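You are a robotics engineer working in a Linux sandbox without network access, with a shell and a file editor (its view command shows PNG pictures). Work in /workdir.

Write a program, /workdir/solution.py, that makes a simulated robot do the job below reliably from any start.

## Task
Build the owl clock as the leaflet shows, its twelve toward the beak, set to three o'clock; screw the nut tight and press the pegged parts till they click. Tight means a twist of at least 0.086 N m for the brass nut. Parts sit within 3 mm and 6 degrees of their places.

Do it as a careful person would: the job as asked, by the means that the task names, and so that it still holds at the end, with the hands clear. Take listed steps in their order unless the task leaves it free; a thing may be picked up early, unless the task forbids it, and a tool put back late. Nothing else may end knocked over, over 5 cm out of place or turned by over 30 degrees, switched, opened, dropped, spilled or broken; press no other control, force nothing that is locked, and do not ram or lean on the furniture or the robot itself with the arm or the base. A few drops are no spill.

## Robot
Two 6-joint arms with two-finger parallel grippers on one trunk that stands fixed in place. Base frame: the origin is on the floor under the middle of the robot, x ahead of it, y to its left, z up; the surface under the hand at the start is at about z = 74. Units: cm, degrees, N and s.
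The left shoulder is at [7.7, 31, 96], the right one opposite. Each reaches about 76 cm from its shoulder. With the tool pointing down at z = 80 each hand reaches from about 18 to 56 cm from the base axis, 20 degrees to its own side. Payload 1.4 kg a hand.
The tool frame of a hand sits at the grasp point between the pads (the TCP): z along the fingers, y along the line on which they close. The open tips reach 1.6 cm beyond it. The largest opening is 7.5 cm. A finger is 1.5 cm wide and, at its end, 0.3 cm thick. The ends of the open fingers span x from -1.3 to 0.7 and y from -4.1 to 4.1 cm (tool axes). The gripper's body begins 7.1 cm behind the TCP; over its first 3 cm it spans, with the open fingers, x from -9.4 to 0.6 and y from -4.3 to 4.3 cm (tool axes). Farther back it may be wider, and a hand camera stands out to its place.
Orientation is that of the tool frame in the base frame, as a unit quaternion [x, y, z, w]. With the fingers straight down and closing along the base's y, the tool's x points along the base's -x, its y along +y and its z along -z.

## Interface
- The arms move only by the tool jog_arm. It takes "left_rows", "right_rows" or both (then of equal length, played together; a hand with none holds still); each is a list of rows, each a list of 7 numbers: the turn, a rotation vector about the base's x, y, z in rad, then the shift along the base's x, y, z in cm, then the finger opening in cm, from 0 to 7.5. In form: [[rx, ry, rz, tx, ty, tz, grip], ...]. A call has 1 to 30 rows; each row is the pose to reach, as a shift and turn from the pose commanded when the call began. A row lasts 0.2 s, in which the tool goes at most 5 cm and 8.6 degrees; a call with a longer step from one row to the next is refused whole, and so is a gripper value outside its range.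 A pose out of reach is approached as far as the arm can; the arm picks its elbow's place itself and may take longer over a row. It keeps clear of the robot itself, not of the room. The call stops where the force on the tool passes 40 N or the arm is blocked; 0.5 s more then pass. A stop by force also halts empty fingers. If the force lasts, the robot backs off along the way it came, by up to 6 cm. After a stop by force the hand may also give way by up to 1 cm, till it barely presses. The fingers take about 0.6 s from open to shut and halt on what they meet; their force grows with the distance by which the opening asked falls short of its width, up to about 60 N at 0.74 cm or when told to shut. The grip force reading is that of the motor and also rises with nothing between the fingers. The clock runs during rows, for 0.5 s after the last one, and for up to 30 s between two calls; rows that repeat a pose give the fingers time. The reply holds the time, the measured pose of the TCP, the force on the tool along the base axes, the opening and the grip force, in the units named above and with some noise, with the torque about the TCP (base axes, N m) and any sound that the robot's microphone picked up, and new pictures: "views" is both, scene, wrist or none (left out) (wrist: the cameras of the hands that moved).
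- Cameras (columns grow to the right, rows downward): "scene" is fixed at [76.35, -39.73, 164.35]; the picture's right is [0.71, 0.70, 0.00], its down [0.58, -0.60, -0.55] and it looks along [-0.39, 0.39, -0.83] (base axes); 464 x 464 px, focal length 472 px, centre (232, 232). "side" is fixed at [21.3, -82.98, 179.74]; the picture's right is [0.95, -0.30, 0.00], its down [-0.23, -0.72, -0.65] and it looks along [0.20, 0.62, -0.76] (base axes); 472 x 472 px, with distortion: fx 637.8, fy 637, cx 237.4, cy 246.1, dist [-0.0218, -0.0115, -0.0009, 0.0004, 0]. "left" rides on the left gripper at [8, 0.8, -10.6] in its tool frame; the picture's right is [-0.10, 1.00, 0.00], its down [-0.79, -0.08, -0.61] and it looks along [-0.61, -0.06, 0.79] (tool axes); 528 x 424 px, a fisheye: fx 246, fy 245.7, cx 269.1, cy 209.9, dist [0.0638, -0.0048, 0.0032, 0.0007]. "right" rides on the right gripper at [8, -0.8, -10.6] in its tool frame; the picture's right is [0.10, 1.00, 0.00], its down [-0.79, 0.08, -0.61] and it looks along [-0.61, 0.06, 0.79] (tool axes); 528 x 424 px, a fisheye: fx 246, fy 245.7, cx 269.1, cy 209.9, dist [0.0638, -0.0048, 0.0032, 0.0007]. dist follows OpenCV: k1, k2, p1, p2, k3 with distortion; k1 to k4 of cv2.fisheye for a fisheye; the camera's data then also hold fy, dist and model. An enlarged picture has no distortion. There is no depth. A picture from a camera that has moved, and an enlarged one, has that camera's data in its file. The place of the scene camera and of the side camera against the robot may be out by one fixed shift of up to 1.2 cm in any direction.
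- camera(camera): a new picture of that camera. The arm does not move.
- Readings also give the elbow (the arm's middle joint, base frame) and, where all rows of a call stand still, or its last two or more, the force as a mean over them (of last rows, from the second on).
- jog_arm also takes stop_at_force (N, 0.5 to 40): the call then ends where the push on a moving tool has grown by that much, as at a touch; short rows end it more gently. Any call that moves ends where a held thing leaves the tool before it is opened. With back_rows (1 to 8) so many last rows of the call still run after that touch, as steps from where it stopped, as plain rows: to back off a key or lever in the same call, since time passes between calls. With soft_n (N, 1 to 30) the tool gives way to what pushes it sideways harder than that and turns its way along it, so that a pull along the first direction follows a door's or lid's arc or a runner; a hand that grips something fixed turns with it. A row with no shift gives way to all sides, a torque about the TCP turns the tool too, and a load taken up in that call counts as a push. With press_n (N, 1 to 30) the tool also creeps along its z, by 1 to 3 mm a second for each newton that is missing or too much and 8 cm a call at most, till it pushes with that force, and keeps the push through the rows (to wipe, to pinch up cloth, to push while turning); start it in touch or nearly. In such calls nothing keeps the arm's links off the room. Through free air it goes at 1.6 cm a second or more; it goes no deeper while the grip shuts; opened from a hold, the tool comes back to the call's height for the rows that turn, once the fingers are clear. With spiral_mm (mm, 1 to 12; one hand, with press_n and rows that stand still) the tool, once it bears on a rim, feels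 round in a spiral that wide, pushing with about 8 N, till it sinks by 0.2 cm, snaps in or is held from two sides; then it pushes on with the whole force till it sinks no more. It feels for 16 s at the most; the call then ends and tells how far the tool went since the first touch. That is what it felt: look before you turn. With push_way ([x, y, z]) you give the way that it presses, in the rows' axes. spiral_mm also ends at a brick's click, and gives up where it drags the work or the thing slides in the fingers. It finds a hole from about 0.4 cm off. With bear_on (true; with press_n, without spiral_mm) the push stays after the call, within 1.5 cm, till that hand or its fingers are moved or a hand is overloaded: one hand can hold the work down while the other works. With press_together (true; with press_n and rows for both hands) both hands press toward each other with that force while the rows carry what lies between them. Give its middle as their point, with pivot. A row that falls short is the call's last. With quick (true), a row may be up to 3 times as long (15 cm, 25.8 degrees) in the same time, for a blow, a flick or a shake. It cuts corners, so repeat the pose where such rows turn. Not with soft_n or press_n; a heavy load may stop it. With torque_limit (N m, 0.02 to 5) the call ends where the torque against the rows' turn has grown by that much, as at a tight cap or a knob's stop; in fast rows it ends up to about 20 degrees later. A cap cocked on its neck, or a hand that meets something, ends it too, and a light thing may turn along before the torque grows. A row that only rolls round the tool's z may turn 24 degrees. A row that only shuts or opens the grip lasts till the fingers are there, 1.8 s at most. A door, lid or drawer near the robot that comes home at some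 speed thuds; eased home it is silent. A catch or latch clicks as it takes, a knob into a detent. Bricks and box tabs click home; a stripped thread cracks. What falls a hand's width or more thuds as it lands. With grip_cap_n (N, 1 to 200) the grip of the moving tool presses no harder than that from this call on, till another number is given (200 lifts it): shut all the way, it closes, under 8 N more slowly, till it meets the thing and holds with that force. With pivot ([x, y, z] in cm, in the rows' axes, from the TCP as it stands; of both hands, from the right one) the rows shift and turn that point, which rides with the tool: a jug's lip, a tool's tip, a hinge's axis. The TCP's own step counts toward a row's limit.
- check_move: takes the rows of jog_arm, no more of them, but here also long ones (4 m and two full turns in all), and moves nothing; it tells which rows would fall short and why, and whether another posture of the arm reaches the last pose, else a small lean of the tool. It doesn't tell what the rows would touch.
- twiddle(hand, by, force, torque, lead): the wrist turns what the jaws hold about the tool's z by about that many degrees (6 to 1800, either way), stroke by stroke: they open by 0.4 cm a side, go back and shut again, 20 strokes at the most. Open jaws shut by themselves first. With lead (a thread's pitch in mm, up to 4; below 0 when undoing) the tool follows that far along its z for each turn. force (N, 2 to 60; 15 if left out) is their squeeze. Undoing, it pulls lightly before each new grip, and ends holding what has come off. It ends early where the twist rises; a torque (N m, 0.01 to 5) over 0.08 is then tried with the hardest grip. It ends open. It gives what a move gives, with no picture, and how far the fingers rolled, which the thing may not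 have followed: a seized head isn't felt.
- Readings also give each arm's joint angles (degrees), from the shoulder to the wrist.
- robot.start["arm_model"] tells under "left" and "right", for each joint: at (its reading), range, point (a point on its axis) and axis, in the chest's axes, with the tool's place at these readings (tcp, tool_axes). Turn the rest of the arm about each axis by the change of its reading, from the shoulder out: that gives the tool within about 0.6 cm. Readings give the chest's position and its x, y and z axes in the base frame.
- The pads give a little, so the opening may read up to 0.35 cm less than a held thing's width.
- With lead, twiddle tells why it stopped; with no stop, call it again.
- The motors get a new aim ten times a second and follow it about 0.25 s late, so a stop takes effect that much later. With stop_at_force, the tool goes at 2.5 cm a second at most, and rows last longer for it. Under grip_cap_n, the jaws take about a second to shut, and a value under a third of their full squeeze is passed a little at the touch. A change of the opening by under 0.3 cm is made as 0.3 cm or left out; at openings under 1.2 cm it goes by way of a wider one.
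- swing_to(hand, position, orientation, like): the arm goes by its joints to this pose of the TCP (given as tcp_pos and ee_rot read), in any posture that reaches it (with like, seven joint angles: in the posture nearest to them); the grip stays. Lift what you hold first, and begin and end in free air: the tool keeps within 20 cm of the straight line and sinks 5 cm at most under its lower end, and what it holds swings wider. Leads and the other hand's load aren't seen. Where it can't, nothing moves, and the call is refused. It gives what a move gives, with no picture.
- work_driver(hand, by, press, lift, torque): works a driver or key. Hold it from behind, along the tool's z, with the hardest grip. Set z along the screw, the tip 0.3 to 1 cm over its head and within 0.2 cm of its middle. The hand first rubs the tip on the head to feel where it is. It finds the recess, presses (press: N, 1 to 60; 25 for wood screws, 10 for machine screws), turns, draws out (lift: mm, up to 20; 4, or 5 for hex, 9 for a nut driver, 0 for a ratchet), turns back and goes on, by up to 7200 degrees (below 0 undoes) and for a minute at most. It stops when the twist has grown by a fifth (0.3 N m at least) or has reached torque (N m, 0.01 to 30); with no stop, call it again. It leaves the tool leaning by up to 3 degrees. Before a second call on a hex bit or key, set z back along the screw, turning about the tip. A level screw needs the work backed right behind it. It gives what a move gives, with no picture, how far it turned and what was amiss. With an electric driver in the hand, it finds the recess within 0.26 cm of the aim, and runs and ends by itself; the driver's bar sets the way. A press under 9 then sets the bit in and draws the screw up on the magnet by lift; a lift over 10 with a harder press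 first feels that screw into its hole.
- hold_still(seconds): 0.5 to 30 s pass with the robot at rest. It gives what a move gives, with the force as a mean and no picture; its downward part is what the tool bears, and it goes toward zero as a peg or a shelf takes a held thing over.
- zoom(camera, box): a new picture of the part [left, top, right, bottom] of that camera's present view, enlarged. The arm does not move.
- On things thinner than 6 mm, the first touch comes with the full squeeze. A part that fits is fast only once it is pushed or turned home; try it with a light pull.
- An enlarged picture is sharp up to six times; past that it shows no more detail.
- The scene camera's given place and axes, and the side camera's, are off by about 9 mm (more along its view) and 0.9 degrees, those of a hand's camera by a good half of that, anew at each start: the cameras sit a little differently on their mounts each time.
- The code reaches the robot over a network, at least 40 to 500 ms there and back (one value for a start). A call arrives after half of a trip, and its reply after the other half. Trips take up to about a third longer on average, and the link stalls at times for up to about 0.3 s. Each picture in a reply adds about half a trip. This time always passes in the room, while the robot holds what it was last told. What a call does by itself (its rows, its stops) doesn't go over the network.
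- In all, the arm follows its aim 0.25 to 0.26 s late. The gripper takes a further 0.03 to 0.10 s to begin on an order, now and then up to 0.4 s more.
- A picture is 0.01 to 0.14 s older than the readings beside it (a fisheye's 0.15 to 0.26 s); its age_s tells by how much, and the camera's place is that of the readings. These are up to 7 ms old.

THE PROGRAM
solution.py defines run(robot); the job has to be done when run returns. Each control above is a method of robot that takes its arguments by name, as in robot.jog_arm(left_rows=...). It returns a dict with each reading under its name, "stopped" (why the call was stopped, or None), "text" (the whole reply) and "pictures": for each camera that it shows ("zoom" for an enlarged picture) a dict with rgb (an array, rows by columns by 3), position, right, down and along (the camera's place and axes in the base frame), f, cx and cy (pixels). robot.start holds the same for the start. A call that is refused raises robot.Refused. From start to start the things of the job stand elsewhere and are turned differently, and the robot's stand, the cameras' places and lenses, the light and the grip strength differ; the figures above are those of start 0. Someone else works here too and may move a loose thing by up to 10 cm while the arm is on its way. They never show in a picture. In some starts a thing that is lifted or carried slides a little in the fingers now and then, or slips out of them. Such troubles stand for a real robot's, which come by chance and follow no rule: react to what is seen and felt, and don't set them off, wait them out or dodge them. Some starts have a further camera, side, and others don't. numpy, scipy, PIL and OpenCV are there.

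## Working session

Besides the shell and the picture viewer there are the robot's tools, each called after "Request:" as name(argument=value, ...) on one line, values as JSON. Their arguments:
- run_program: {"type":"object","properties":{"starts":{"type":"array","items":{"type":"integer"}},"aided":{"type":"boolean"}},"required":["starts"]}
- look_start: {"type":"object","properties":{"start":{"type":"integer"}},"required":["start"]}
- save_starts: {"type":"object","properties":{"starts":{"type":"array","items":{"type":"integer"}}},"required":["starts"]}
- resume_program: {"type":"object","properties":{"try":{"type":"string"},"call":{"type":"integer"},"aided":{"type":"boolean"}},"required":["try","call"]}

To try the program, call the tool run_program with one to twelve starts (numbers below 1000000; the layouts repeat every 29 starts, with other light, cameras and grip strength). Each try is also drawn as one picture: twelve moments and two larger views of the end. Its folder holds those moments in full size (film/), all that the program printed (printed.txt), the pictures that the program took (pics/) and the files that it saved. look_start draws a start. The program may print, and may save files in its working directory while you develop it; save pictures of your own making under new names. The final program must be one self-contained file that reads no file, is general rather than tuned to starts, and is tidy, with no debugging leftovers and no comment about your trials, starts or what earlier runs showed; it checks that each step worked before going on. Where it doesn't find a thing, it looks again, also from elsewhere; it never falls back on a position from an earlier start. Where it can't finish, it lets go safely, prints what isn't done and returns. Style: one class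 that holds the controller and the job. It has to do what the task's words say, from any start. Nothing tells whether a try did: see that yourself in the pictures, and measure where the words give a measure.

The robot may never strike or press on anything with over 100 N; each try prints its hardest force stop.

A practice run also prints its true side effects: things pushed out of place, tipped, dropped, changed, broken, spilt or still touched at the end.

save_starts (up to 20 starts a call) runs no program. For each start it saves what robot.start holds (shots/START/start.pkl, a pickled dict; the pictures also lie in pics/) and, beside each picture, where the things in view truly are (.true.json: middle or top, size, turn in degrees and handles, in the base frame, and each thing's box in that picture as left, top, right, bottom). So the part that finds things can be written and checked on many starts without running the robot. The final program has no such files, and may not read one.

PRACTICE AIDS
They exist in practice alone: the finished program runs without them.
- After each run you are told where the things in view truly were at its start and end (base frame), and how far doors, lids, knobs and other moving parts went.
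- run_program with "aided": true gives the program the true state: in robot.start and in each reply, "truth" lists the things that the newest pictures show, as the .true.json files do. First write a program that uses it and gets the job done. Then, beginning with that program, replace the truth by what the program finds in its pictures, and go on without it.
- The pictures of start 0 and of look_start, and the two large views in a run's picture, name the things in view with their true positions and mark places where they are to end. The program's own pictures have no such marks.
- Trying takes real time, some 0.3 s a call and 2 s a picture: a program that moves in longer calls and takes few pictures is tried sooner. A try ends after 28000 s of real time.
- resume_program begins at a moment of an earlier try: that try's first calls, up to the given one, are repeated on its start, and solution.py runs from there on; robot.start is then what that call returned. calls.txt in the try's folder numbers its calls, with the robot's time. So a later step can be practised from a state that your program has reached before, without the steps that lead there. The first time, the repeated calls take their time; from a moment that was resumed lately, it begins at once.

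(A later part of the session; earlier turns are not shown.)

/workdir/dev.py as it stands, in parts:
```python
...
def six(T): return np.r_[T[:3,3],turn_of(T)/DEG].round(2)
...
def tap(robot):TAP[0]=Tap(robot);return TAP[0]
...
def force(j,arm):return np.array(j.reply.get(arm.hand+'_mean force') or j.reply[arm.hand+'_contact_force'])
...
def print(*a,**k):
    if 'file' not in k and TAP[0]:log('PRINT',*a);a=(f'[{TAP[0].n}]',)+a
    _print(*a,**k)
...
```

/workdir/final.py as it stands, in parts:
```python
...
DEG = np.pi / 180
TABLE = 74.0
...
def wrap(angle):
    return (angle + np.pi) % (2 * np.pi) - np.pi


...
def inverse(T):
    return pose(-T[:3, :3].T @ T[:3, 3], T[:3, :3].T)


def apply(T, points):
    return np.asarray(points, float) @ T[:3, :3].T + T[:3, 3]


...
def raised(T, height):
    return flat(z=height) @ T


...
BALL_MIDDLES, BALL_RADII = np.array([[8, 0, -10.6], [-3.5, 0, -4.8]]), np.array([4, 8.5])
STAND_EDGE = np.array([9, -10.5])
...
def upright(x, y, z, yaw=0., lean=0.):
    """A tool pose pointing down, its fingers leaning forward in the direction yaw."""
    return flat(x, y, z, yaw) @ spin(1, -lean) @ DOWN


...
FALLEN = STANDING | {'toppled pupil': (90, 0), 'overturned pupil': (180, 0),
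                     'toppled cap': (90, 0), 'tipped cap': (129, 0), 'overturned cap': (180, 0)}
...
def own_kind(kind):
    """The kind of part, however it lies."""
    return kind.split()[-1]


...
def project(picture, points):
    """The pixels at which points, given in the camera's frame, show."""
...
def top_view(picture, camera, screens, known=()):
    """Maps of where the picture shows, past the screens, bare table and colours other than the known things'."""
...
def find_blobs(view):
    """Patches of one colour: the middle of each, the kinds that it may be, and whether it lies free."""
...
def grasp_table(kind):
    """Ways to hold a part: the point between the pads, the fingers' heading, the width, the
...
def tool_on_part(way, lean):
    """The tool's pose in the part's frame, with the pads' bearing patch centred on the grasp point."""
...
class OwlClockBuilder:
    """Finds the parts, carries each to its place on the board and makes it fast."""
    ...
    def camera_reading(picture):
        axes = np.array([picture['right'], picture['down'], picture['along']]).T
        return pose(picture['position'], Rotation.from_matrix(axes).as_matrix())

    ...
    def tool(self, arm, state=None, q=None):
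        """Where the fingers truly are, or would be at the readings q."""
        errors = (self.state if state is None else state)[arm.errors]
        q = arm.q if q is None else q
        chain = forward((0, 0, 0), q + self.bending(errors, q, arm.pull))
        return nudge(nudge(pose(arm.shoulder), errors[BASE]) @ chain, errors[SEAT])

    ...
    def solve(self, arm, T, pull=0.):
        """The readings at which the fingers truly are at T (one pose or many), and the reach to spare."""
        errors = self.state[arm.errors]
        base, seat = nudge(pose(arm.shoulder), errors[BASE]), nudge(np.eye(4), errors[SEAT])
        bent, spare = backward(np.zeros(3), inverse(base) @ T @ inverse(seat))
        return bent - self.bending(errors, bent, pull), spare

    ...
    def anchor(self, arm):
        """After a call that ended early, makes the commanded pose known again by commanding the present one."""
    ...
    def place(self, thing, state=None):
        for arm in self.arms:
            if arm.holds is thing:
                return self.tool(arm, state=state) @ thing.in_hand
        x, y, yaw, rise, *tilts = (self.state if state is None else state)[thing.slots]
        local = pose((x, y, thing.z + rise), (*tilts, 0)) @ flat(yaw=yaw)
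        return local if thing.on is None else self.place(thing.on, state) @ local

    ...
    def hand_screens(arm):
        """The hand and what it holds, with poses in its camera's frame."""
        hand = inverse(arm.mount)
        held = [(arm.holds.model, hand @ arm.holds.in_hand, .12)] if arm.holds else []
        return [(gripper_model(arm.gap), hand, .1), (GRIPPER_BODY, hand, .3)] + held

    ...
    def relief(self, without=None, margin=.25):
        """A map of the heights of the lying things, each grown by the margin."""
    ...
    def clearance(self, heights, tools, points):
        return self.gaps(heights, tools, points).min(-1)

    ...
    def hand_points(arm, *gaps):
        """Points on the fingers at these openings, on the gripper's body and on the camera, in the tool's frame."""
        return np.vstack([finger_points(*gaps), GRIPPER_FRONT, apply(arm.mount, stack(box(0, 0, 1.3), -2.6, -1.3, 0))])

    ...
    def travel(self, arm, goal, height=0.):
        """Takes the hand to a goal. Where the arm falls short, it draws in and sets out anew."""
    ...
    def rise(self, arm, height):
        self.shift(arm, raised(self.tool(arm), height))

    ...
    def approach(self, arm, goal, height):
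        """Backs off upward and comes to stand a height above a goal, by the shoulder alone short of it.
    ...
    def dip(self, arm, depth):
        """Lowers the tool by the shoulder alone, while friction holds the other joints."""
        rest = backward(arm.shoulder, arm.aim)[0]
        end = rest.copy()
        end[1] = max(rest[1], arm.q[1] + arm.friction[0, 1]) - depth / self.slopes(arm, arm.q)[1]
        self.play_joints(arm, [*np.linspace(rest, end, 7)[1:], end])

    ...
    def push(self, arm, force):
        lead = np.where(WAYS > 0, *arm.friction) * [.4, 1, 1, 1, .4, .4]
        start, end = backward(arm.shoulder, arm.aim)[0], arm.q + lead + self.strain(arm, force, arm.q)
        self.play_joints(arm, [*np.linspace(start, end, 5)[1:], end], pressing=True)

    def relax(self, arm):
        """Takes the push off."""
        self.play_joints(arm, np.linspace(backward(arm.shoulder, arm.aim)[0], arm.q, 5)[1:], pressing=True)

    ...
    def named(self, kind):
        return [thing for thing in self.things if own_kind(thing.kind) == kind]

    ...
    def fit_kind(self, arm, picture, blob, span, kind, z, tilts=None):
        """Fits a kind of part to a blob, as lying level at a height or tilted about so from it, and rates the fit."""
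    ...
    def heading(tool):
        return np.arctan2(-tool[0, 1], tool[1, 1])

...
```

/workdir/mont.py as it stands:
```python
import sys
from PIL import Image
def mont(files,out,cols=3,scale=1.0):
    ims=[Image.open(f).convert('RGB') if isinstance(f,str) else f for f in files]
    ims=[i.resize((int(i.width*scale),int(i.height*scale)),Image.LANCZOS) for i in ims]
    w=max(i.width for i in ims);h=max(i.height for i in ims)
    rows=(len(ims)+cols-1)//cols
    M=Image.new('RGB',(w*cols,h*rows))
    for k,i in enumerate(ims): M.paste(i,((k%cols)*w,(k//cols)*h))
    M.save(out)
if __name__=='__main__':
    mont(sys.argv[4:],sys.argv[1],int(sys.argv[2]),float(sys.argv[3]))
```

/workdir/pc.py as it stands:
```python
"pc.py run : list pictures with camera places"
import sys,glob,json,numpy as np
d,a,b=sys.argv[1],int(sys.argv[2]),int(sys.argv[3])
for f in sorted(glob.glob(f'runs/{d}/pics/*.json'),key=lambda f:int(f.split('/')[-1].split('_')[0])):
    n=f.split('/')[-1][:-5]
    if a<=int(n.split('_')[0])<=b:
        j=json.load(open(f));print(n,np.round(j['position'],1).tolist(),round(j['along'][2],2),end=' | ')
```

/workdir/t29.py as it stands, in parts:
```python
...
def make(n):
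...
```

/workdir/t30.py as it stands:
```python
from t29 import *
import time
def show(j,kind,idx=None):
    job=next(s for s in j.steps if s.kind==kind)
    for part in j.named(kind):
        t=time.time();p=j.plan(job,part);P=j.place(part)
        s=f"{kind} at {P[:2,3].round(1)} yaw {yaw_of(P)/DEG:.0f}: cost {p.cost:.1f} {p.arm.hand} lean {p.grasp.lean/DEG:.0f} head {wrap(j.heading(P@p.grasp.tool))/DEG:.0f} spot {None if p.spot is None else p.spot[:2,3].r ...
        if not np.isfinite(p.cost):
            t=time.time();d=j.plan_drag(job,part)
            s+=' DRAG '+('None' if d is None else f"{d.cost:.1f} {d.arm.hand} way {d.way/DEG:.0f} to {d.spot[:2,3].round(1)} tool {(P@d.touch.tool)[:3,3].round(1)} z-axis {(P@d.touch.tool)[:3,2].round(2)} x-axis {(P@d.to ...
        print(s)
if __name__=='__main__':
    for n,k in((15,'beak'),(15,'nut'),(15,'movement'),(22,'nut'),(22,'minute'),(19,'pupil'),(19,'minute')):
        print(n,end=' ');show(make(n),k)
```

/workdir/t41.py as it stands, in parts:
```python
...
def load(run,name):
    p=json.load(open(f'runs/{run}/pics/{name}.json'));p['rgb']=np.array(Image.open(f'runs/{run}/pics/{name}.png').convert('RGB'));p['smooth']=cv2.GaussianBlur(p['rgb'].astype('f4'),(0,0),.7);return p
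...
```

View /workdir/tmp/m.png

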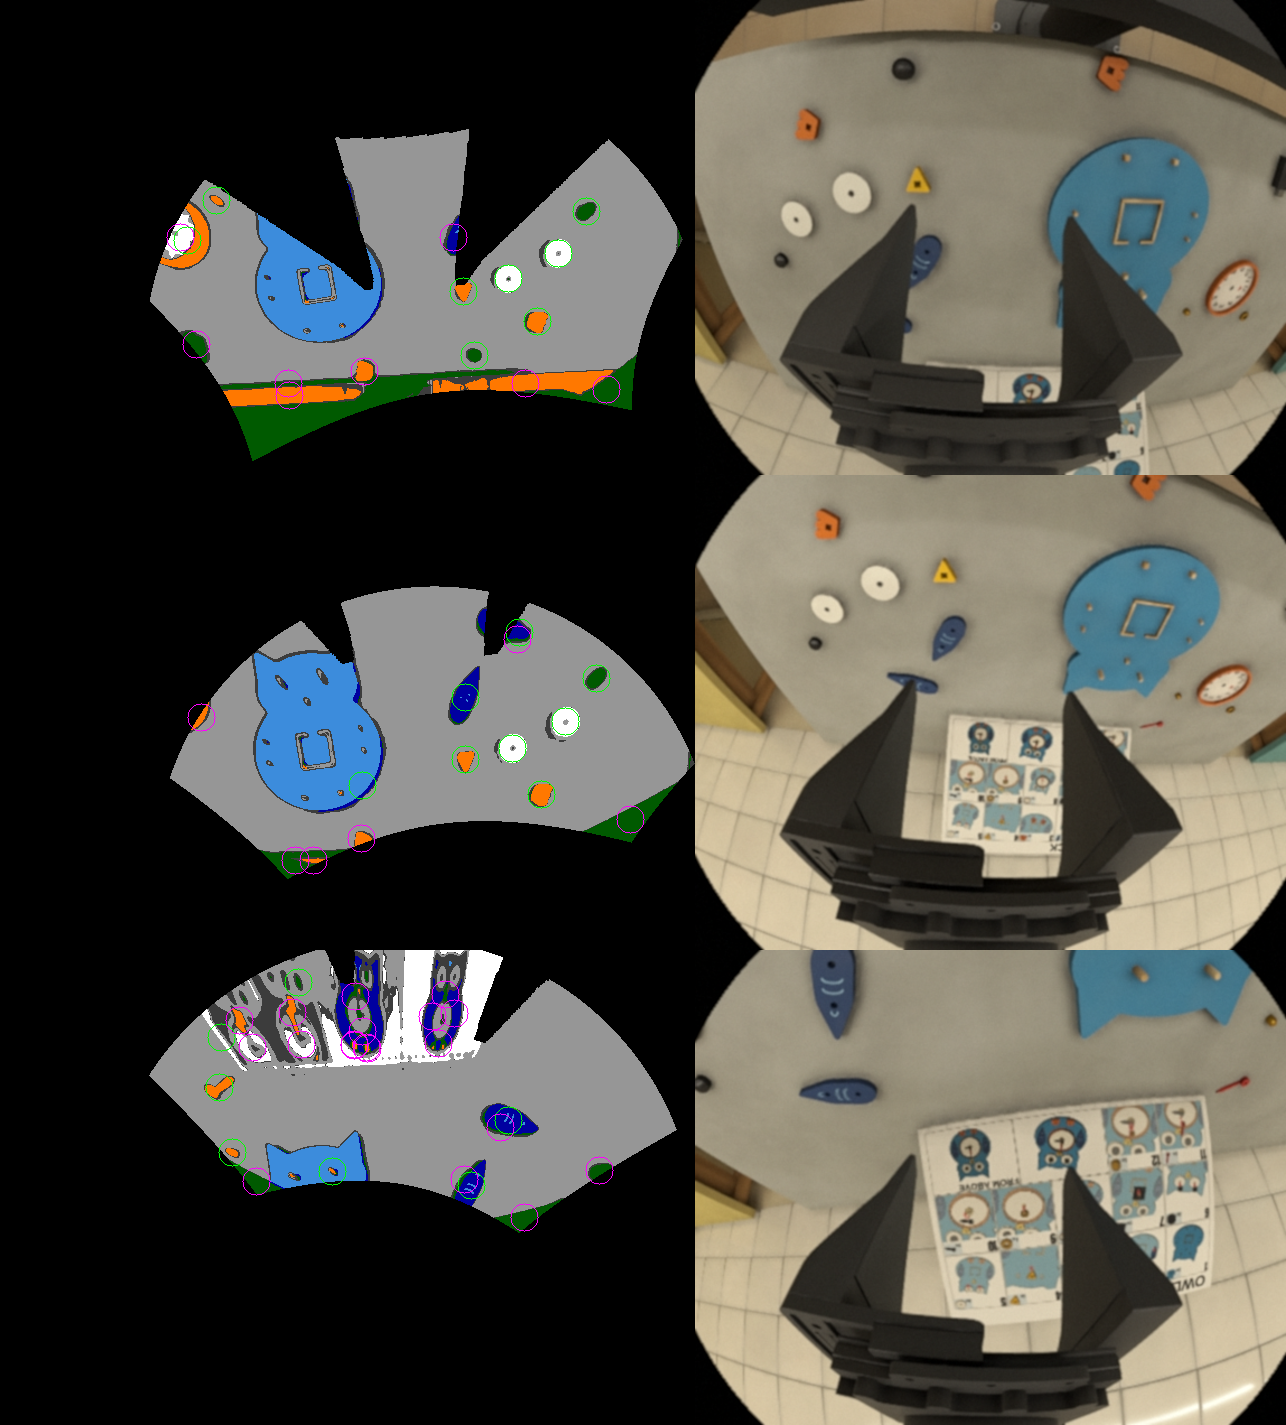

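View /workdir/tmp/m2.png

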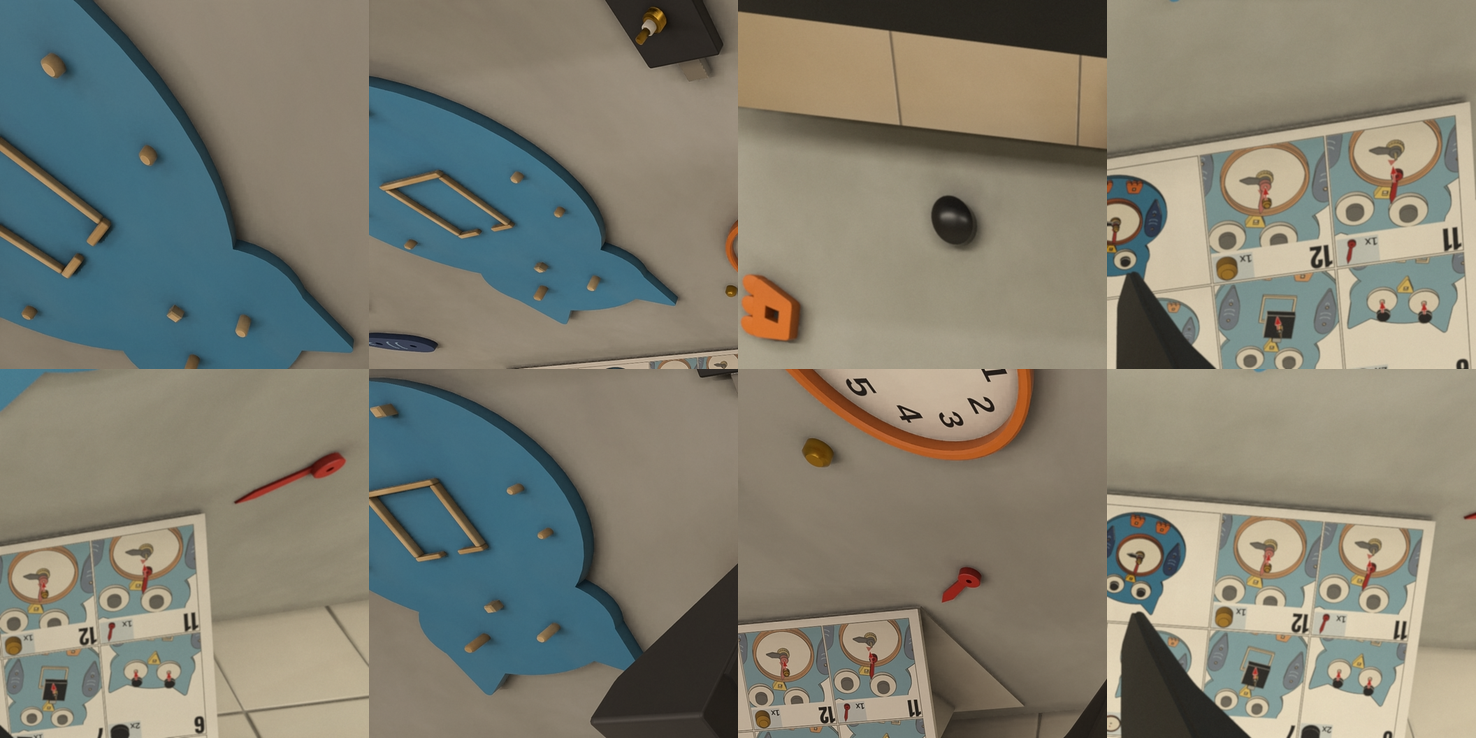

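```bash
cd /workdir && cat > t42.py <<'EOF'
"offline: how well drawings on the leaflet fit the parts"
from t41 import *
run='052_start28';j=make(28);SAVE[0]=False
names=sorted(f.split('/')[-1][:-5] for f in glob.glob(f'runs/{run}/pics/*.json'))
pairs=[('132_right','133_zoom'),('300_left','301_zoom'),('303_left','304_zoom'),('312_left','313_zoom'),('327_right','328_zoom'),('332_right','333_zoom')]
for w,z in pairs[int(sys.argv[1])::2]:
    p=load(run,w);Z=load(run,z);arm=j.arms[w.endswith('right')];cam=j.camera_reading(p)
    j.camera=lambda arm,state=None:cam
    for b in find_blobs(top_view(p,cam,j.hand_screens(arm))):
        u=project(Z,apply(inverse(cam),b.middle[None]))[0]
        if b.middle[0]<69 or min(u)<70 or max(u)>460 or np.linalg.norm(b.middle-cam[:3,3])>56:continue
        L=[j.fit_kind(arm,Z,b,2.4,k,TABLE) for k in b.kinds+[k for k in FALLEN if own_kind(k) in b.kinds]]
        T=[j.fit_kind(arm,Z,b,2.4,k,TABLE+.5,(0,0)) for k in b.kinds]
        print(z,b.middle[:2].round(0),round(b.area,1),'free' if b.free else '',[(f.kind,round(f.score,2)) for f in L if f.score>.45],'tilted',[(f.kind,round(f.score,2)) for f in T if f.score>.45],flush=True)
EOF
(timeout 500 python t42.py 0 > tmp/a0.txt 2>&1 &) ; timeout 500 python t42.py 1 > tmp/a1.txt 2>&1; sleep 5; cat tmp/a0.txt tmp/a1.txt; grep -h "blob" runs/04[1-9]*/log.txt runs/05*/log.txt | python -c "
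import sys,re,numpy as np
R=[]
for l in sys.stdin:
    m=re.search(r'blob \[\s*([-\d.]+)\s+([-\d.]+)\s*\] ([\d.]+) (True|False) ([a-z ]+) ([\d.]+) (True|False)',l)
    if m:R.append((float(m[1]),float(m[2]),m[4],m[5],float(m[6]),m[7]))
far=[r for r in R if r[0]>56]
print(len(R),len(far));print(sorted((r[4],r[3],r[0],r[1],r[2],r[5]) for r in far if r[4]<.93))
print(sorted((r[4],r[3],r[0],r[1],r[2],r[5]) for r in R if .55<r[4]<.85 and r[0]<=56))"
```

```text
133_zoom [76.  4.] 15.9  [('eye', np.float64(0.5))] tilted [('eye', np.float64(0.77))]
133_zoom [75. 13.] 17.4  [] tilted [('eye', np.float64(0.57))]
133_zoom [82.  5.] 8.0  [] tilted []
304_zoom [88. -5.] 6.6 free [] tilted [('hour', np.float64(0.48))]
304_zoom [82.  5.] 1.8 free [] tilted []
304_zoom [81.  1.] 1.8 free [] tilted [('hour', np.float64(0.46))]
304_zoom [75. -4.] 9.2  [] tilted [('eye', np.float64(0.79))]
304_zoom [74.  7.] 6.8  [] tilted [('eye', np.float64(0.8))]
304_zoom [81.  9.] 37.6  [] tilted []
304_zoom [87. -2.] 1.3 free [] tilted []
304_zoom [77.  5.] 6.0  [] tilted []
328_zoom [78. -9.] 1.7  [] tilted []
328_zoom [80.  2.] 22.3  [('eye', np.float64(0.53))] tilted [('eye', np.float64(0.58))]
328_zoom [78. -9.] 0.9  [('cap', np.float64(0.47)), ('toppled cap', np.float64(0.58)), ('tipped cap', np.float64(0.52)), ('overturned cap', np.float64(0.47))] tilted [('cap', np.float64(0.75))]
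301_zoom [83.  4.] 1.8 free [] tilted []
301_zoom [82. -0.] 1.7 free [] tilted []
301_zoom [83. -3.] 25.3  [] tilted []
301_zoom [79.  4.] 5.3  [] tilted []
333_zoom [78.  3.] 15.4  [] tilted []
333_zoom [83.  4.] 4.1  [('standing beak', np.float64(0.46))] tilted []
333_zoom [77. -8.] 0.9  [('toppled cap', np.float64(0.55)), ('tipped cap', np.float64(0.47))] tilted [('cap', np.float64(0.79))]
979 180
[(0.24, 'hour', 57.89, -0.77, 'False', 'True'), (0.25, 'nut', 56.9, 29.05, 'False', 'True'), (0.26, 'hour', 56.19, 2.4, 'False', 'True'), (0.29, 'hour', 57.24, 2.77, 'False', 'True'), (0.39, 'hour', 58.66, 3.17, 'False', 'True'), (0.46, 'hour', 82.6, 15.92, 'False', 'True'), (0.47, 'hour', 82.58, 15.88, 'False', 'True'), (0.85, 'nut', 66.29, 61.49, 'False', 'True'), (0.87, 'movement', 56.47, 64.89, 'False', 'True'), (0.87, 'nut', 65.96, 61.78, 'False', 'True'), (0.89, 'movement', 68.72, 40.39, 'False', 'True'), (0.9, 'nut', 62.4, 43.88, 'False', 'True'), (0.91, 'foot', 56.19, -6.32, 'False', 'True')]
[(0.56, 'hour', 38.91, 7.07, 'True', 'False'), (0.56, 'hour', 45.47, 11.37, 'True', 'False'), (0.56, 'hour', 46.82, 6.86, 'True', 'False'), (0.57, 'hour', 46.78, 6.88, 'True', 'False'), (0.59, 'hour', 35.4, 5.65, 'True', 'True'), (0.59, 'pupil', 37.63, 6.87, 'True', 'False'), (0.59, 'pupil', 37.65, 6.84, 'True', 'False'), (0.6, 'hour', 35.42, 5.75, 'True', 'True'), (0.6, 'hour', 38.9, 7.05, 'True', 'False'), (0.6, 'pupil', 37.68, 6.84, 'True', 'False'), (0.62, 'hour', 38.91, 7.08, 'True', 'False'), (0.63, 'hour', 38.2, 3.87, 'True', 'True'), (0.65, 'pupil', 36.16, 6.5, 'True', 'False'), (0.69, 'movement', 35.91, 15.66, 'True', 'False'), (0.69, 'nut', 31.96, 20.97, 'False', 'True'), (0.7, 'hour', 38.19, 3.83, 'True', 'True'), (0.72, 'nut', 21.68, 32.37, 'False', 'True'), (0.72, 'nut',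 21.77, 32.26, 'False', 'True'), (0.74, 'movement', 26.31, 30.05, 'False', 'True'), (0.77, 'movement', 54.85, 66.32, 'False', 'True'), (0.78, 'movement', 24.54, 29.89, 'True', 'True'), (0.78, 'movement', 32.42, 25.7, 'True', 'True'), (0.78, 'movement', 36.66, -9.74, 'True', 'True'), (0.78, 'movement', 51.43, 71.82, 'True', 'True'), (0.78, 'movement', 56.0, 65.61, 'False', 'True'), (0.79, 'movement', 26.29, 30.06, 'False', 'True'), (0.79, 'movement', 26.39, 30.02, 'False', 'True'), (0.79, 'movement', 36.44, -9.75, 'True', 'True'), (0.79, 'movement', 40.51, -3.94, 'True', 'True'), (0.8, 'movement', 31.02, 34.11, 'False', 'True'), (0.8, 'movement', 31.03, 34.09, 'False', 'True'), (0.8, 'movement', 36.4, -9.45, 'True', 'True'), (0.81, 'movement', 30.99, 34.1, 'False', 'True'), (0.81, 'nut', 30.31, 48.52, 'False', 'True'), (0.82, 'movement', 42.05, 34.74, 'False', 'True'), (0.82, 'movement', 42.13, 34.69, 'False', 'True'), (0.82, 'movement', 46.28, 5.87, 'True', 'True'), (0.82, 'movement', 48.18, 23.97, 'True', 'True'), (0.82, 'nut', 24.46, 52.1, 'False', 'True'), (0.82, 'nut', 30.31, 48.48, 'False', 'True'), (0.83, 'movement', 28.2, 18.48, 'True', 'True'), (0.83, 'movement', 40.43, -3.75, 'True', 'True'), (0.83, 'movement', 42.17, 21.39, 'True', 'True'), (0.83, 'movement', 42.21, 34.6, 'False', 'True'), (0.83, 'movement', 43.74, -6.14, 'True', 'True'), (0.83, 'nut', 53.35, 57.91, 'False', 'True'), (0.83, 'nut', 54.07, 57.27, 'False', 'True'), (0.84, 'movement', 38.89, 61.09, 'False', 'True'), (0.84, 'nut', 29.24, 37.2, 'False', 'True')]
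```

```bash
cd /workdir && cat > t43.py <<'EOF'
"offline: what blocks the grasps of parts near the stand"
from t30 import *
def parts_of_room(j,arm,T):
    q,spare=j.solve(arm,T);lim=np.minimum(q-arm.limits[0],arm.limits[1]-q)
    balls=(T[:3,3]+BALL_MIDDLES@T[:3,:3].T-arm.shoulder)[...,::2]
    return round(float(spare),1),int(lim.argmin())+1,round(lim.min()/DEG),(np.linalg.norm(np.maximum(balls-STAND_EDGE,0),axis=-1)-BALL_RADII).round(1)
for n,kind in((28,'foot'),(23,'nut')):
    j=make(n);part=min(j.named(kind),key=lambda p:j.place(p)[0,3]);P=j.place(part);H=j.relief(part,.3)
    for arm in j.arms:
        for way in grasp_table(kind):
            for lean in (-48,-42,-36,-33,-30,-27,-24,-18,24,39,51):
                T=P@tool_on_part(way,lean*DEG);r=parts_of_room(j,arm,T);r2=parts_of_room(j,arm,raised(T,3))
                if r[3].min()>-.3 and r[0]>0 and r[2]>-3:print(n,arm.hand,'head',round(wrap(j.heading(T))/DEG),'lean',lean,r,r2[:3],'clear %.1f'%j.clearance(H,T,j.hand_points(arm,way.width,way.width+1.1)))
EOF
python t43.py
```

```text
28 left head -12 lean -33 (1.2, 4, 2, array([1.8, 2.6])) (1.2, 4, -2) clear 0.0
28 left head -12 lean -30 (1.9, 4, 7, array([1.3, 2.5])) (1.9, 4, 3) clear 0.2
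28 left head -12 lean -27 (2.6, 4, 11, array([0.8, 2.5])) (2.6, 4, 8) clear 0.2
28 left head -12 lean -24 (3.4, 4, 16, array([0.2, 2.4])) (3.3, 4, 12) clear 0.2
28 right head -12 lean -48 (13.4, 4, 27, array([4.7, 3. ])) (13.9, 4, 23) clear -2.8
28 right head -12 lean -42 (15.1, 4, 33, array([3.5, 2.9])) (15.4, 4, 29) clear -1.6
28 right head -12 lean -36 (16.8, 4, 39, array([2.3, 2.6])) (16.9, 4, 34) clear -0.5
28 right head -12 lean -33 (17.6, 4, 41, array([1.8, 2.6])) (17.6, 4, 36) clear 0.0
28 right head -12 lean -30 (18.3, 4, 44, array([1.3, 2.5])) (18.3, 4, 39) clear 0.2
28 right head -12 lean -27 (19.0, 4, 46, array([0.8, 2.5])) (18.9, 4, 41) clear 0.2
28 right head -12 lean -24 (19.7, 4, 49, array([0.2, 2.4])) (19.6, 4, 43) clear 0.2
23 left head -53 lean -42 (5.0, 4, 3, array([3. , 0.5])) (5.3, 4, 0) clear 0.2
23 left head -53 lean -36 (6.9, 4, 11, array([2.3, 0.4])) (7.1, 4, 7) clear 0.2
23 left head -53 lean -33 (7.8, 4, 15, array([2. , 0.4])) (7.9, 4, 11) clear 0.2
23 left head -53 lean -30 (8.7, 4, 19, array([1.6, 0.3])) (8.8, 4, 15) clear 0.2
23 left head -53 lean -27 (9.7, 4, 23, array([1.3, 0.3])) (9.7, 4, 18) clear 0.2
23 left head -53 lean -24 (10.7, 4, 27, array([0.9, 0.2])) (10.6, 4, 22) clear 0.2
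23 left head -53 lean -18 (12.9, 4, 34, array([0.1, 0. ])) (12.6, 4, 30) clear 0.2
23 left head -38 lean -42 (5.8, 4, 5, array([3.2, 1.6])) (6.0, 4, 2) clear -0.7
23 left head -38 lean -36 (7.6, 4, 13, array([2.2, 1.4])) (7.8, 4, 10) clear 0.0
23 left head -38 lean -33 (8.5, 4, 17, array([1.9, 1.4])) (8.6, 4, 13) clear 0.2
23 left head -38 lean -30 (9.4, 4, 21, array([1.4, 1.4])) (9.4, 4, 17) clear 0.2
23 left head -38 lean -27 (10.4, 4, 25, array([1. , 1.3])) (10.3, 4, 20) clear 0.2
23 left head -38 lean -24 (11.4, 4, 28, array([0.5, 1.2])) (11.3, 4, 24) clear 0.2
23 left head -23 lean -48 (5.4, 4, 3, array([4.5, 2.6])) (5.8, 4, 0) clear -2.0
23 left head -23 lean -42 (7.2, 4, 11, array([3.3, 2.4])) (7.5, 4, 7) clear -0.7
23 left head -23 lean -36 (9.1, 4, 18, array([2.2, 2.2])) (9.2, 4, 14) clear 0.2
23 left head -23 lean -33 (9.9, 4, 22, array([1.8, 2.2])) (9.9, 4, 18) clear 0.2
23 left head -23 lean -30 (10.7, 4, 25, array([1.3, 2.1])) (10.8, 4, 21) clear 0.2
23 left head -23 lean -27 (11.7, 4, 29, array([0.8, 2. ])) (11.6, 4, 24) clear 0.2
23 left head -23 lean -24 (12.6, 4, 32, array([0.3, 1.9])) (12.5, 4, 27) clear 0.2
23 left head -8 lean -48 (7.7, 4, 11, array([4.6, 3. ])) (8.1, 4, 8) clear -2.5
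23 left head -8 lean -42 (9.4, 4, 18, array([3.4, 2.8])) (9.7, 4, 15) clear -1.0
23 left head -8 lean -36 (11.2, 4, 25, array([2.2, 2.6])) (11.3, 4, 21) clear 0.0
23 left head -8 lean -33 (11.9, 4, 28, array([1.7, 2.6])) (12.0, 4, 24) clear 0.2
23 left head -8 lean -30 (12.8, 4, 31, array([1.2, 2.5])) (12.8, 4, 27) clear 0.2
23 left head -8 lean -27 (13.6, 4, 34, array([0.7, 2.4])) (13.5, 4, 30) clear 0.2
23 left head -8 lean -24 (14.5, 4, 37, array([0.1, 2.3])) (14.3, 4, 33) clear 0.2
23 left head 7 lean -48 (10.7, 4, 22, array([4.7, 3. ])) (11.1, 4, 18) clear -2.0
23 left head 7 lean -42 (12.4, 4, 28, array([3.4, 2.8])) (12.6, 4, 24) clear -0.7
23 left head 7 lean -36 (14.0, 4, 34, array([2.2, 2.6])) (14.1, 4, 30) clear 0.0
23 left head 7 lean -33 (14.7, 4, 37, array([1.7, 2.6])) (14.7, 4, 32) clear 0.2
23 left head 7 lean -30 (15.4, 4, 39, array([1.2, 2.5])) (15.4, 4, 35) clear 0.2
23 left head 7 lean -27 (16.1, 4, 42, array([0.7, 2.4])) (16.1, 4, 37) clear 0.2
23 left head 7 lean -24 (16.9, 4, 44, array([0.1, 2.3])) (16.7, 4, 39) clear 0.2
23 left head 22 lean -48 (14.5, 4, 35, array([4.5, 2.6])) (14.9, 4, 31) clear -2.5
23 left head 22 lean -42 (16.0, 4, 40, array([3.3, 2.4])) (16.3, 4, 36) clear -1.0
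23 left head 22 lean -36 (17.5, 4, 45, array([2.2, 2.2])) (17.6, 4, 40) clear 0.0
23 left head 22 lean -33 (18.0, 4, 47, array([1.8, 2.2])) (18.1, 4, 42) clear 0.2
23 left head 22 lean -30 (18.6, 4, 49, array([1.3, 2.2])) (18.6, 4, 44) clear 0.2
23 left head 22 lean -27 (19.2, 4, 51, array([0.8, 2.1])) (19.1, 4, 46) clear 0.2
23 left head 22 lean -24 (19.8, 4, 53, array([0.2, 2. ])) (19.6, 4, 47) clear 0.2
23 left head 37 lean -48 (19.1, 5, 45, array([4.1, 1.8])) (19.5, 5, 45) clear -2.0
23 left head 37 lean -42 (20.4, 5, 49, array([3.2, 1.7])) (20.7, 5, 49) clear -0.7
23 left head 37 lean -36 (21.5, 6, 51, array([2.2, 1.5])) (21.6, 6, 51) clear 0.2
23 left head 37 lean -33 (22.0, 6, 49, array([1.8, 1.5])) (22.0, 6, 49) clear 0.2
23 left head 37 lean -30 (22.4, 6, 48, array([1.4, 1.4])) (22.4, 6, 48) clear 0.2
23 left head 37 lean -27 (22.8, 6, 46, array([1. , 1.4])) (22.7, 6, 46) clear 0.2
23 left head 37 lean -24 (23.2, 6, 44, array([0.5, 1.3])) (23.0, 6, 44) clear 0.2
23 left head 52 lean -48 (24.5, 5, 41, array([3.7, 0.7])) (25.0, 5, 41) clear -2.0
23 left head 52 lean -42 (25.5, 6, 39, array([3. , 0.6])) (25.7, 6, 39) clear -0.7
23 left head 52 lean -36 (26.2, 6, 35, array([2.3, 0.4])) (26.2, 6, 35) clear 0.2
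23 left head 52 lean -33 (26.4, 6, 33, array([2. , 0.4])) (26.4, 6, 33) clear 0.2
23 left head 52 lean -30 (26.6, 6, 32, array([1.6, 0.4])) (26.5, 6, 32) clear 0.2
23 left head 52 lean -27 (26.8, 6, 30, array([1.2, 0.3])) (26.6, 6, 30) clear 0.2
23 left head 52 lean -24 (26.9, 6, 29, array([0.9, 0.3])) (26.6, 6, 29) clear 0.2
23 left head 52 lean -18 (26.9, 6, 25, array([0. , 0.1])) (26.6, 6, 25) clear 0.2
23 right head -53 lean -48 (21.3, 6, 18, array([3.6, 0.6])) (21.7, 6, 18) clear -0.8
23 right head -53 lean -42 (21.4, 6, 17, array([3. , 0.5])) (21.7, 6, 17) clear 0.2
23 right head -53 lean -36 (21.4, 6, 15, array([2.3, 0.4])) (21.5, 6, 15) clear 0.2
23 right head -53 lean -33 (21.3, 6, 15, array([2. , 0.4])) (21.3, 6, 15) clear 0.2
23 right head -53 lean -30 (21.2, 6, 14, array([1.6, 0.3])) (21.1, 6, 14) clear 0.2
23 right head -53 lean -27 (21.0, 6, 13, array([1.3, 0.3])) (20.9, 6, 13) clear 0.2
23 right head -53 lean -24 (20.8, 6, 13, array([0.9, 0.2])) (20.7, 6, 13) clear 0.2
23 right head -53 lean -18 (20.3, 6, 11, array([0.1, 0. ])) (20.0, 6, 11) clear 0.2
23 right head -38 lean -48 (15.2, 6, 40, array([4.1, 1.7])) (15.5, 6, 40) clear -1.6
23 right head -38 lean -42 (15.9, 6, 37, array([3.2, 1.6])) (16.1, 6, 37) clear -0.7
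23 right head -38 lean -36 (16.5, 6, 34, array([2.2, 1.4])) (16.6, 6, 34) clear 0.0
23 right head -38 lean -33 (16.7, 6, 33, array([1.8, 1.4])) (16.7, 6, 33) clear 0.2
23 right head -38 lean -30 (16.8, 6, 32, array([1.4, 1.4])) (16.8, 6, 32) clear 0.2
23 right head -38 lean -27 (17.0, 6, 31, array([1. , 1.3])) (16.9, 6, 31) clear 0.2
23 right head -38 lean -24 (17.1, 6, 30, array([0.5, 1.2])) (16.9, 6, 30) clear 0.2
23 right head -23 lean -48 (9.6, 4, 34, array([4.5, 2.6])) (9.9, 4, 30) clear -2.0
23 right head -23 lean -42 (10.8, 4, 39, array([3.3, 2.4])) (11.0, 4, 35) clear -0.7
23 right head -23 lean -36 (11.8, 4, 42, array([2.2, 2.2])) (11.9, 4, 38) clear 0.2
23 right head -23 lean -33 (12.2, 4, 44, array([1.8, 2.2])) (12.3, 4, 40) clear 0.2
23 right head -23 lean -30 (12.7, 4, 45, array([1.3, 2.1])) (12.6, 4, 41) clear 0.2
23 right head -23 lean -27 (13.0, 4, 47, array([0.8, 2. ])) (12.9, 4, 42) clear 0.2
23 right head -23 lean -24 (13.4, 6, 45, array([0.3, 1.9])) (13.3, 4, 43) clear 0.2
23 right head -8 lean -48 (4.9, 4, 13, array([4.6, 3. ])) (5.2, 4, 10) clear -2.5
23 right head -8 lean -42 (6.3, 4, 20, array([3.4, 2.8])) (6.5, 4, 17) clear -1.0
23 right head -8 lean -36 (7.7, 4, 27, array([2.2, 2.6])) (7.8, 4, 23) clear 0.0
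23 right head -8 lean -33 (8.3, 4, 29, array([1.7, 2.6])) (8.3, 4, 25) clear 0.2
23 right head -8 lean -30 (8.9, 4, 32, array([1.2, 2.5])) (8.8, 4, 28) clear 0.2
23 right head -8 lean -27 (9.5, 4, 34, array([0.7, 2.4])) (9.4, 4, 30) clear 0.2
23 right head -8 lean -24 (10.0, 4, 36, array([0.1, 2.3])) (9.9, 4, 32) clear 0.2
23 right head 7 lean -42 (2.7, 4, 4, array([3.4, 2.8])) (2.9, 4, 1) clear -0.7
23 right head 7 lean -36 (4.2, 4, 12, array([2.2, 2.6])) (4.3, 4, 9) clear 0.0
23 right head 7 lean -33 (4.9, 4, 16, array([1.7, 2.6])) (5.0, 4, 12) clear 0.2
23 right head 7 lean -30 (5.7, 4, 19, array([1.2, 2.5])) (5.6, 4, 16) clear 0.2
23 right head 7 lean -27 (6.4, 4, 23, array([0.7, 2.4])) (6.3, 4, 19) clear 0.2
23 right head 7 lean -24 (7.1, 4, 26, array([0.1, 2.3])) (7.0, 4, 22) clear 0.2
23 right head 22 lean -36 (1.5, 4, -2, array([2.2, 2.2])) (1.6, 4, -5) clear 0.0
23 right head 22 lean -33 (2.3, 4, 4, array([1.8, 2.2])) (2.3, 4, 0) clear 0.2
23 right head 22 lean -30 (3.1, 4, 8, array([1.3, 2.2])) (3.1, 4, 5) clear 0.2
23 right head 22 lean -27 (3.9, 4, 13, array([0.8, 2.1])) (3.9, 4, 9) clear 0.2
23 right head 22 lean -24 (4.8, 4, 17, array([0.2, 2. ])) (4.7, 4, 13) clear 0.2
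23 right head 37 lean -30 (1.2, 4, -2, array([1.4, 1.4])) (1.2, 4, -5) clear 0.2
23 right head 37 lean -27 (2.1, 4, 4, array([1. , 1.4])) (2.1, 4, 1) clear 0.2
23 right head 37 lean -24 (3.1, 4, 10, array([0.5, 1.3])) (3.0, 4, 6) clear 0.2
23 right head 52 lean -27 (1.0, 4, -2, array([1.2, 0.3])) (1.0, 4, -6) clear 0.2
23 right head 52 lean -24 (2.0, 4, 5, array([0.9, 0.3])) (1.9, 4, 1) clear 0.2
23 right head 52 lean -18 (4.1, 4, 16, array([0. , 0.1])) (3.9, 4, 12) clear 0.2
```

```bash
cd /workdir && P=runs/052_start23/pics; python mont.py tmp/m.png 5 .6 $P/600_zoom.png $P/616_zoom.png $P/617_left.png $P/640_zoom.png $P/647_zoom.png $P/662_zoom.png $P/663_left.png $P/694_zoom.png $P/710_zoom.png $P/711_left.png $P/745_zoom.png $P/760_zoom.png $P/862_zoom.png $P/876_zoom.png $P/877_left.png; python pc.py 052_start23 560 665; python pc.py 052_start23 1000 1100; grep -n "" runs/052_start23/calls.txt | sed -n 505,570p | awk '{printf "%s:%s:%s ",$1,$2,$4}'
```

```text
561_left [15.8, 42.8, 105.9] -0.49 | 562_zoom [15.8, 42.8, 105.9] -0.49 | 564_zoom [17.8, 36.1, 95.1] -0.96 | 566_zoom [18.2, 36.4, 91.3] -0.93 | 573_zoom [17.9, 36.3, 90.0] -0.96 | 575_zoom [18.2, 36.4, 91.8] -0.96 | 577_zoom [25.2, 35.7, 92.4] -0.95 | 583_zoom [25.0, 35.8, 92.9] -0.96 | 586_zoom [24.1, 48.3, 89.6] -0.57 | 588_zoom [24.9, 48.5, 85.7] -0.57 | 592_zoom [24.4, 48.3, 84.7] -0.57 | 594_zoom [24.4, 48.3, 86.5] -0.57 | 596_left [43.9, 9.0, 88.4] -0.54 | 597_zoom [43.9, 9.0, 88.4] -0.54 | 599_left [44.0, 9.0, 87.2] -0.53 | 600_zoom [44.0, 9.0, 87.2] -0.53 | 616_zoom [49.4, 6.7, 92.4] -0.28 | 617_left [49.6, 6.7, 92.8] -0.27 | 622_zoom [37.4, 1.4, 87.8] -0.57 | 627_zoom [37.3, 1.7, 87.6] -0.6 | 629_left [32.4, 4.8, 100.7] -0.6 | 630_zoom [32.4, 4.8, 100.7] -0.6 | 632_zoom [36.9, 1.8, 89.8] -0.54 | 634_zoom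 [37.2, 1.4, 85.7] -0.51 | 638_zoom [36.8, 1.8, 84.1] -0.54 | 640_zoom [36.9, 2.1, 85.3] -0.56 | 642_left [44.3, 9.1, 88.1] -0.56 | 643_zoom [44.3, 9.1, 88.1] -0.56 | 646_left [44.1, 9.3, 86.3] -0.55 | 647_zoom [44.1, 9.3, 86.3] -0.55 | 662_zoom [50.0, 6.5, 92.5] -0.29 | 663_left [49.0, 6.9, 91.0] -0.36 | 1003_zoom [31.2, -3.9, 84.4] -0.33 | 1007_zoom [31.4, -4.3, 86.5] -0.33 | 1009_zoom [31.6, -4.4, 82.1] -0.32 | 1013_zoom [31.4, -4.6, 81.3] -0.34 | 1015_zoom [31.1, -4.6, 82.7] -0.35 | 1017_zoom [35.0, 2.9, 83.3] -0.32 | 1022_zoom [35.1, 3.1, 83.8] -0.32 | 1025_zoom [50.8, -12.7, 91.0] -0.72 | 1027_zoom [51.2, -12.5, 87.7] -0.72 | 1031_zoom [50.9, -12.7, 86.4] -0.72 | 1033_zoom [50.8, -12.8, 87.5] -0.72 | 1035_zoom [50.4, -13.0, 87.9] -0.71 | 1041_zoom [50.6, -12.7, 88.8] -0.71 | 1043_zoom [51.5, -13.7, 89.5] -0.62 | 1045_zoom [51.6, -13.8, 86.3] -0.62 | 1049_zoom [51.4, -14.0, 85.0] -0.62 | 1051_zoom [51.2, -13.8, 86.2] -0.62 | 1053_zoom [44.6, -17.2, 86.9] -0.62 | 1058_zoom [44.5, -17.0, 87.6] -0.63 | 1060_zoom [44.8, -18.0, 88.3] -0.51 | 1062_zoom [45.0, -18.0, 84.6] -0.5 | 1066_zoom [44.7, -18.1, 83.3] -0.51 | 1068_zoom [44.5, -18.0, 84.6] -0.51 | 1070_zoom [44.6, -18.2, 85.3] -0.51 | 1075_zoom [44.6, -18.1, 85.8] -0.5 | 1077_zoom [44.5, -19.1, 86.4] -0.39 | 1079_zoom [44.9, -19.1, 82.7] -0.38 | 1082_zoom [44.6, -19.2, 81.7] -0.39 | 1084_zoom [44.4, -19.1, 83.1] -0.39 | 1086_zoom [49.5, -17.9, 84.2] -0.38 | 1091_zoom [49.2, -18.0, 84.1] -0.38 | 1097_zoom [39.9, 5.9, 85.4] -0.16 | 1099_zoom [40.2, 5.5, 81.2] -0.14 | 505:505:1118.6:jog_arm 506:506:1118.9:camera 507:507:1120.3:zoom 508:508:1146.2:jog_arm 509:509:1146.5:zoom 510:510:1150.3:jog_arm 511:511:1150.5:zoom 512:512:1152.5:jog_arm 513:513:1154.2:jog_arm 514:514:1157.5:jog_arm 515:515:1159.6:jog_arm 516:516:1161.7:jog_arm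 517:517:1163.1:jog_arm 518:518:1163.3:zoom 519:519:1165.5:jog_arm 520:520:1165.7:zoom 521:521:1169.7:jog_arm 522:522:1170.0:zoom 523:523:1173.2:jog_arm 524:524:1175.4:jog_arm 525:525:1176.6:jog_arm 526:526:1178.6:jog_arm 527:527:1178.8:zoom 528:528:1186.1:jog_arm 529:529:1187.5:jog_arm 530:530:1187.7:zoom 531:531:1191.4:jog_arm 532:532:1191.6:zoom 533:533:1194.0:jog_arm 534:534:1196.2:jog_arm 535:535:1197.8:jog_arm 536:536:1198.1:zoom 537:537:1200.3:jog_arm 538:538:1200.5:zoom 539:539:1208.0:jog_arm 540:540:1208.3:camera 541:541:1208.8:zoom 542:542:1213.8:jog_arm 543:543:1214.0:camera 544:544:1214.8:zoom 545:545:1219.4:jog_arm 546:546:1222.8:jog_arm 547:547:1226.1:jog_arm 548:548:1228.2:jog_arm 549:549:1230.0:jog_arm 550:550:1231.8:jog_arm 551:551:1232.7:jog_arm 552:552:1234.5:jog_arm 553:553:1236.2:jog_arm 554:554:1238.0:jog_arm 555:555:1239.7:jog_arm 556:556:1241.5:jog_arm 557:557:1243.2:jog_arm 558:558:1245.3:jog_arm 559:559:1245.5:zoom 560:560:1247.1:camera 561:561:1249.6:jog_arm 562:562:1250.6:swing_to 563:563:1252.7:jog_arm 564:564:1256.9:jog_arm 565:565:1257.2:zoom 566:566:1262.0:jog_arm 567:567:1264.1:jog_arm 568:568:1265.2:jog_arm 569:569:1267.2:jog_arm 570:570:1267.4:zoom 
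```

View /workdir/tmp/m.png

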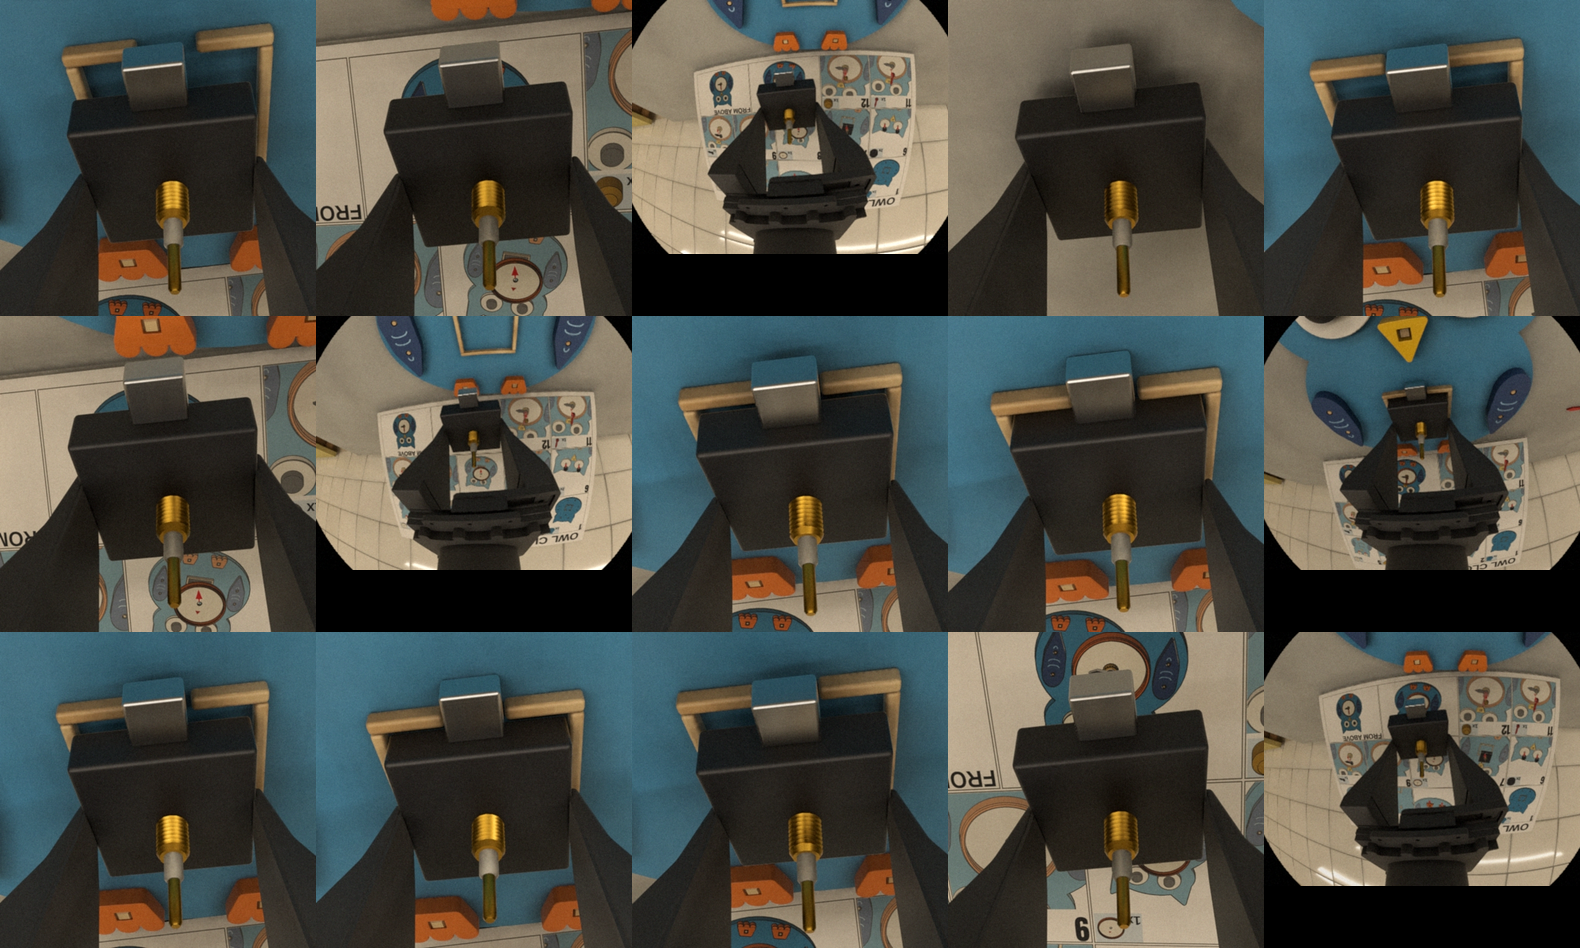

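```bash
cd /workdir
cat > solution.py <<'EOF'
import sys
sys.path.insert(0,'/workdir')
from dev import *
def run(robot):
    j=OwlClockBuilder(tap(robot));arm=j.arms[0];j.working=arm;arm.grip=0.
    for x,lean,forces in ((55,32,(5,9,13,17,21,25,29)),(58,45,(5,9,13,17,21,25,29)),(50,8,(6,12,17,22,26,30,34))):
        goal=upright(x,10,75.6,-8*DEG,lean*DEG)
        j.travel(arm,raised(goal,4),84);j.approach(arm,goal,1.5);j.dip(arm,3.)
        print('down',six(j.tool(arm)),force(j,arm))
        for n in forces:
            j.push(arm,n);t=[l for l in j.reply['text'].splitlines() if not re.match(r'(time_s|(left|right)_[a-z_ ]+|chest \w+):',l)]
            print(n,j.tool(arm)[:3,3].round(1),(arm.q/DEG).round(1),'aim',arm.aim[:3,3].round(1),force(j,arm),j.reply['stopped'],t)
            if j.cut_short:break
        j.relax(arm);print('relaxed',j.tool(arm)[:3,3].round(1),(arm.q/DEG).round(1),force(j,arm))
        j.anchor(arm);j.rise(arm,4)
EOF
```

```text
(no output)
```

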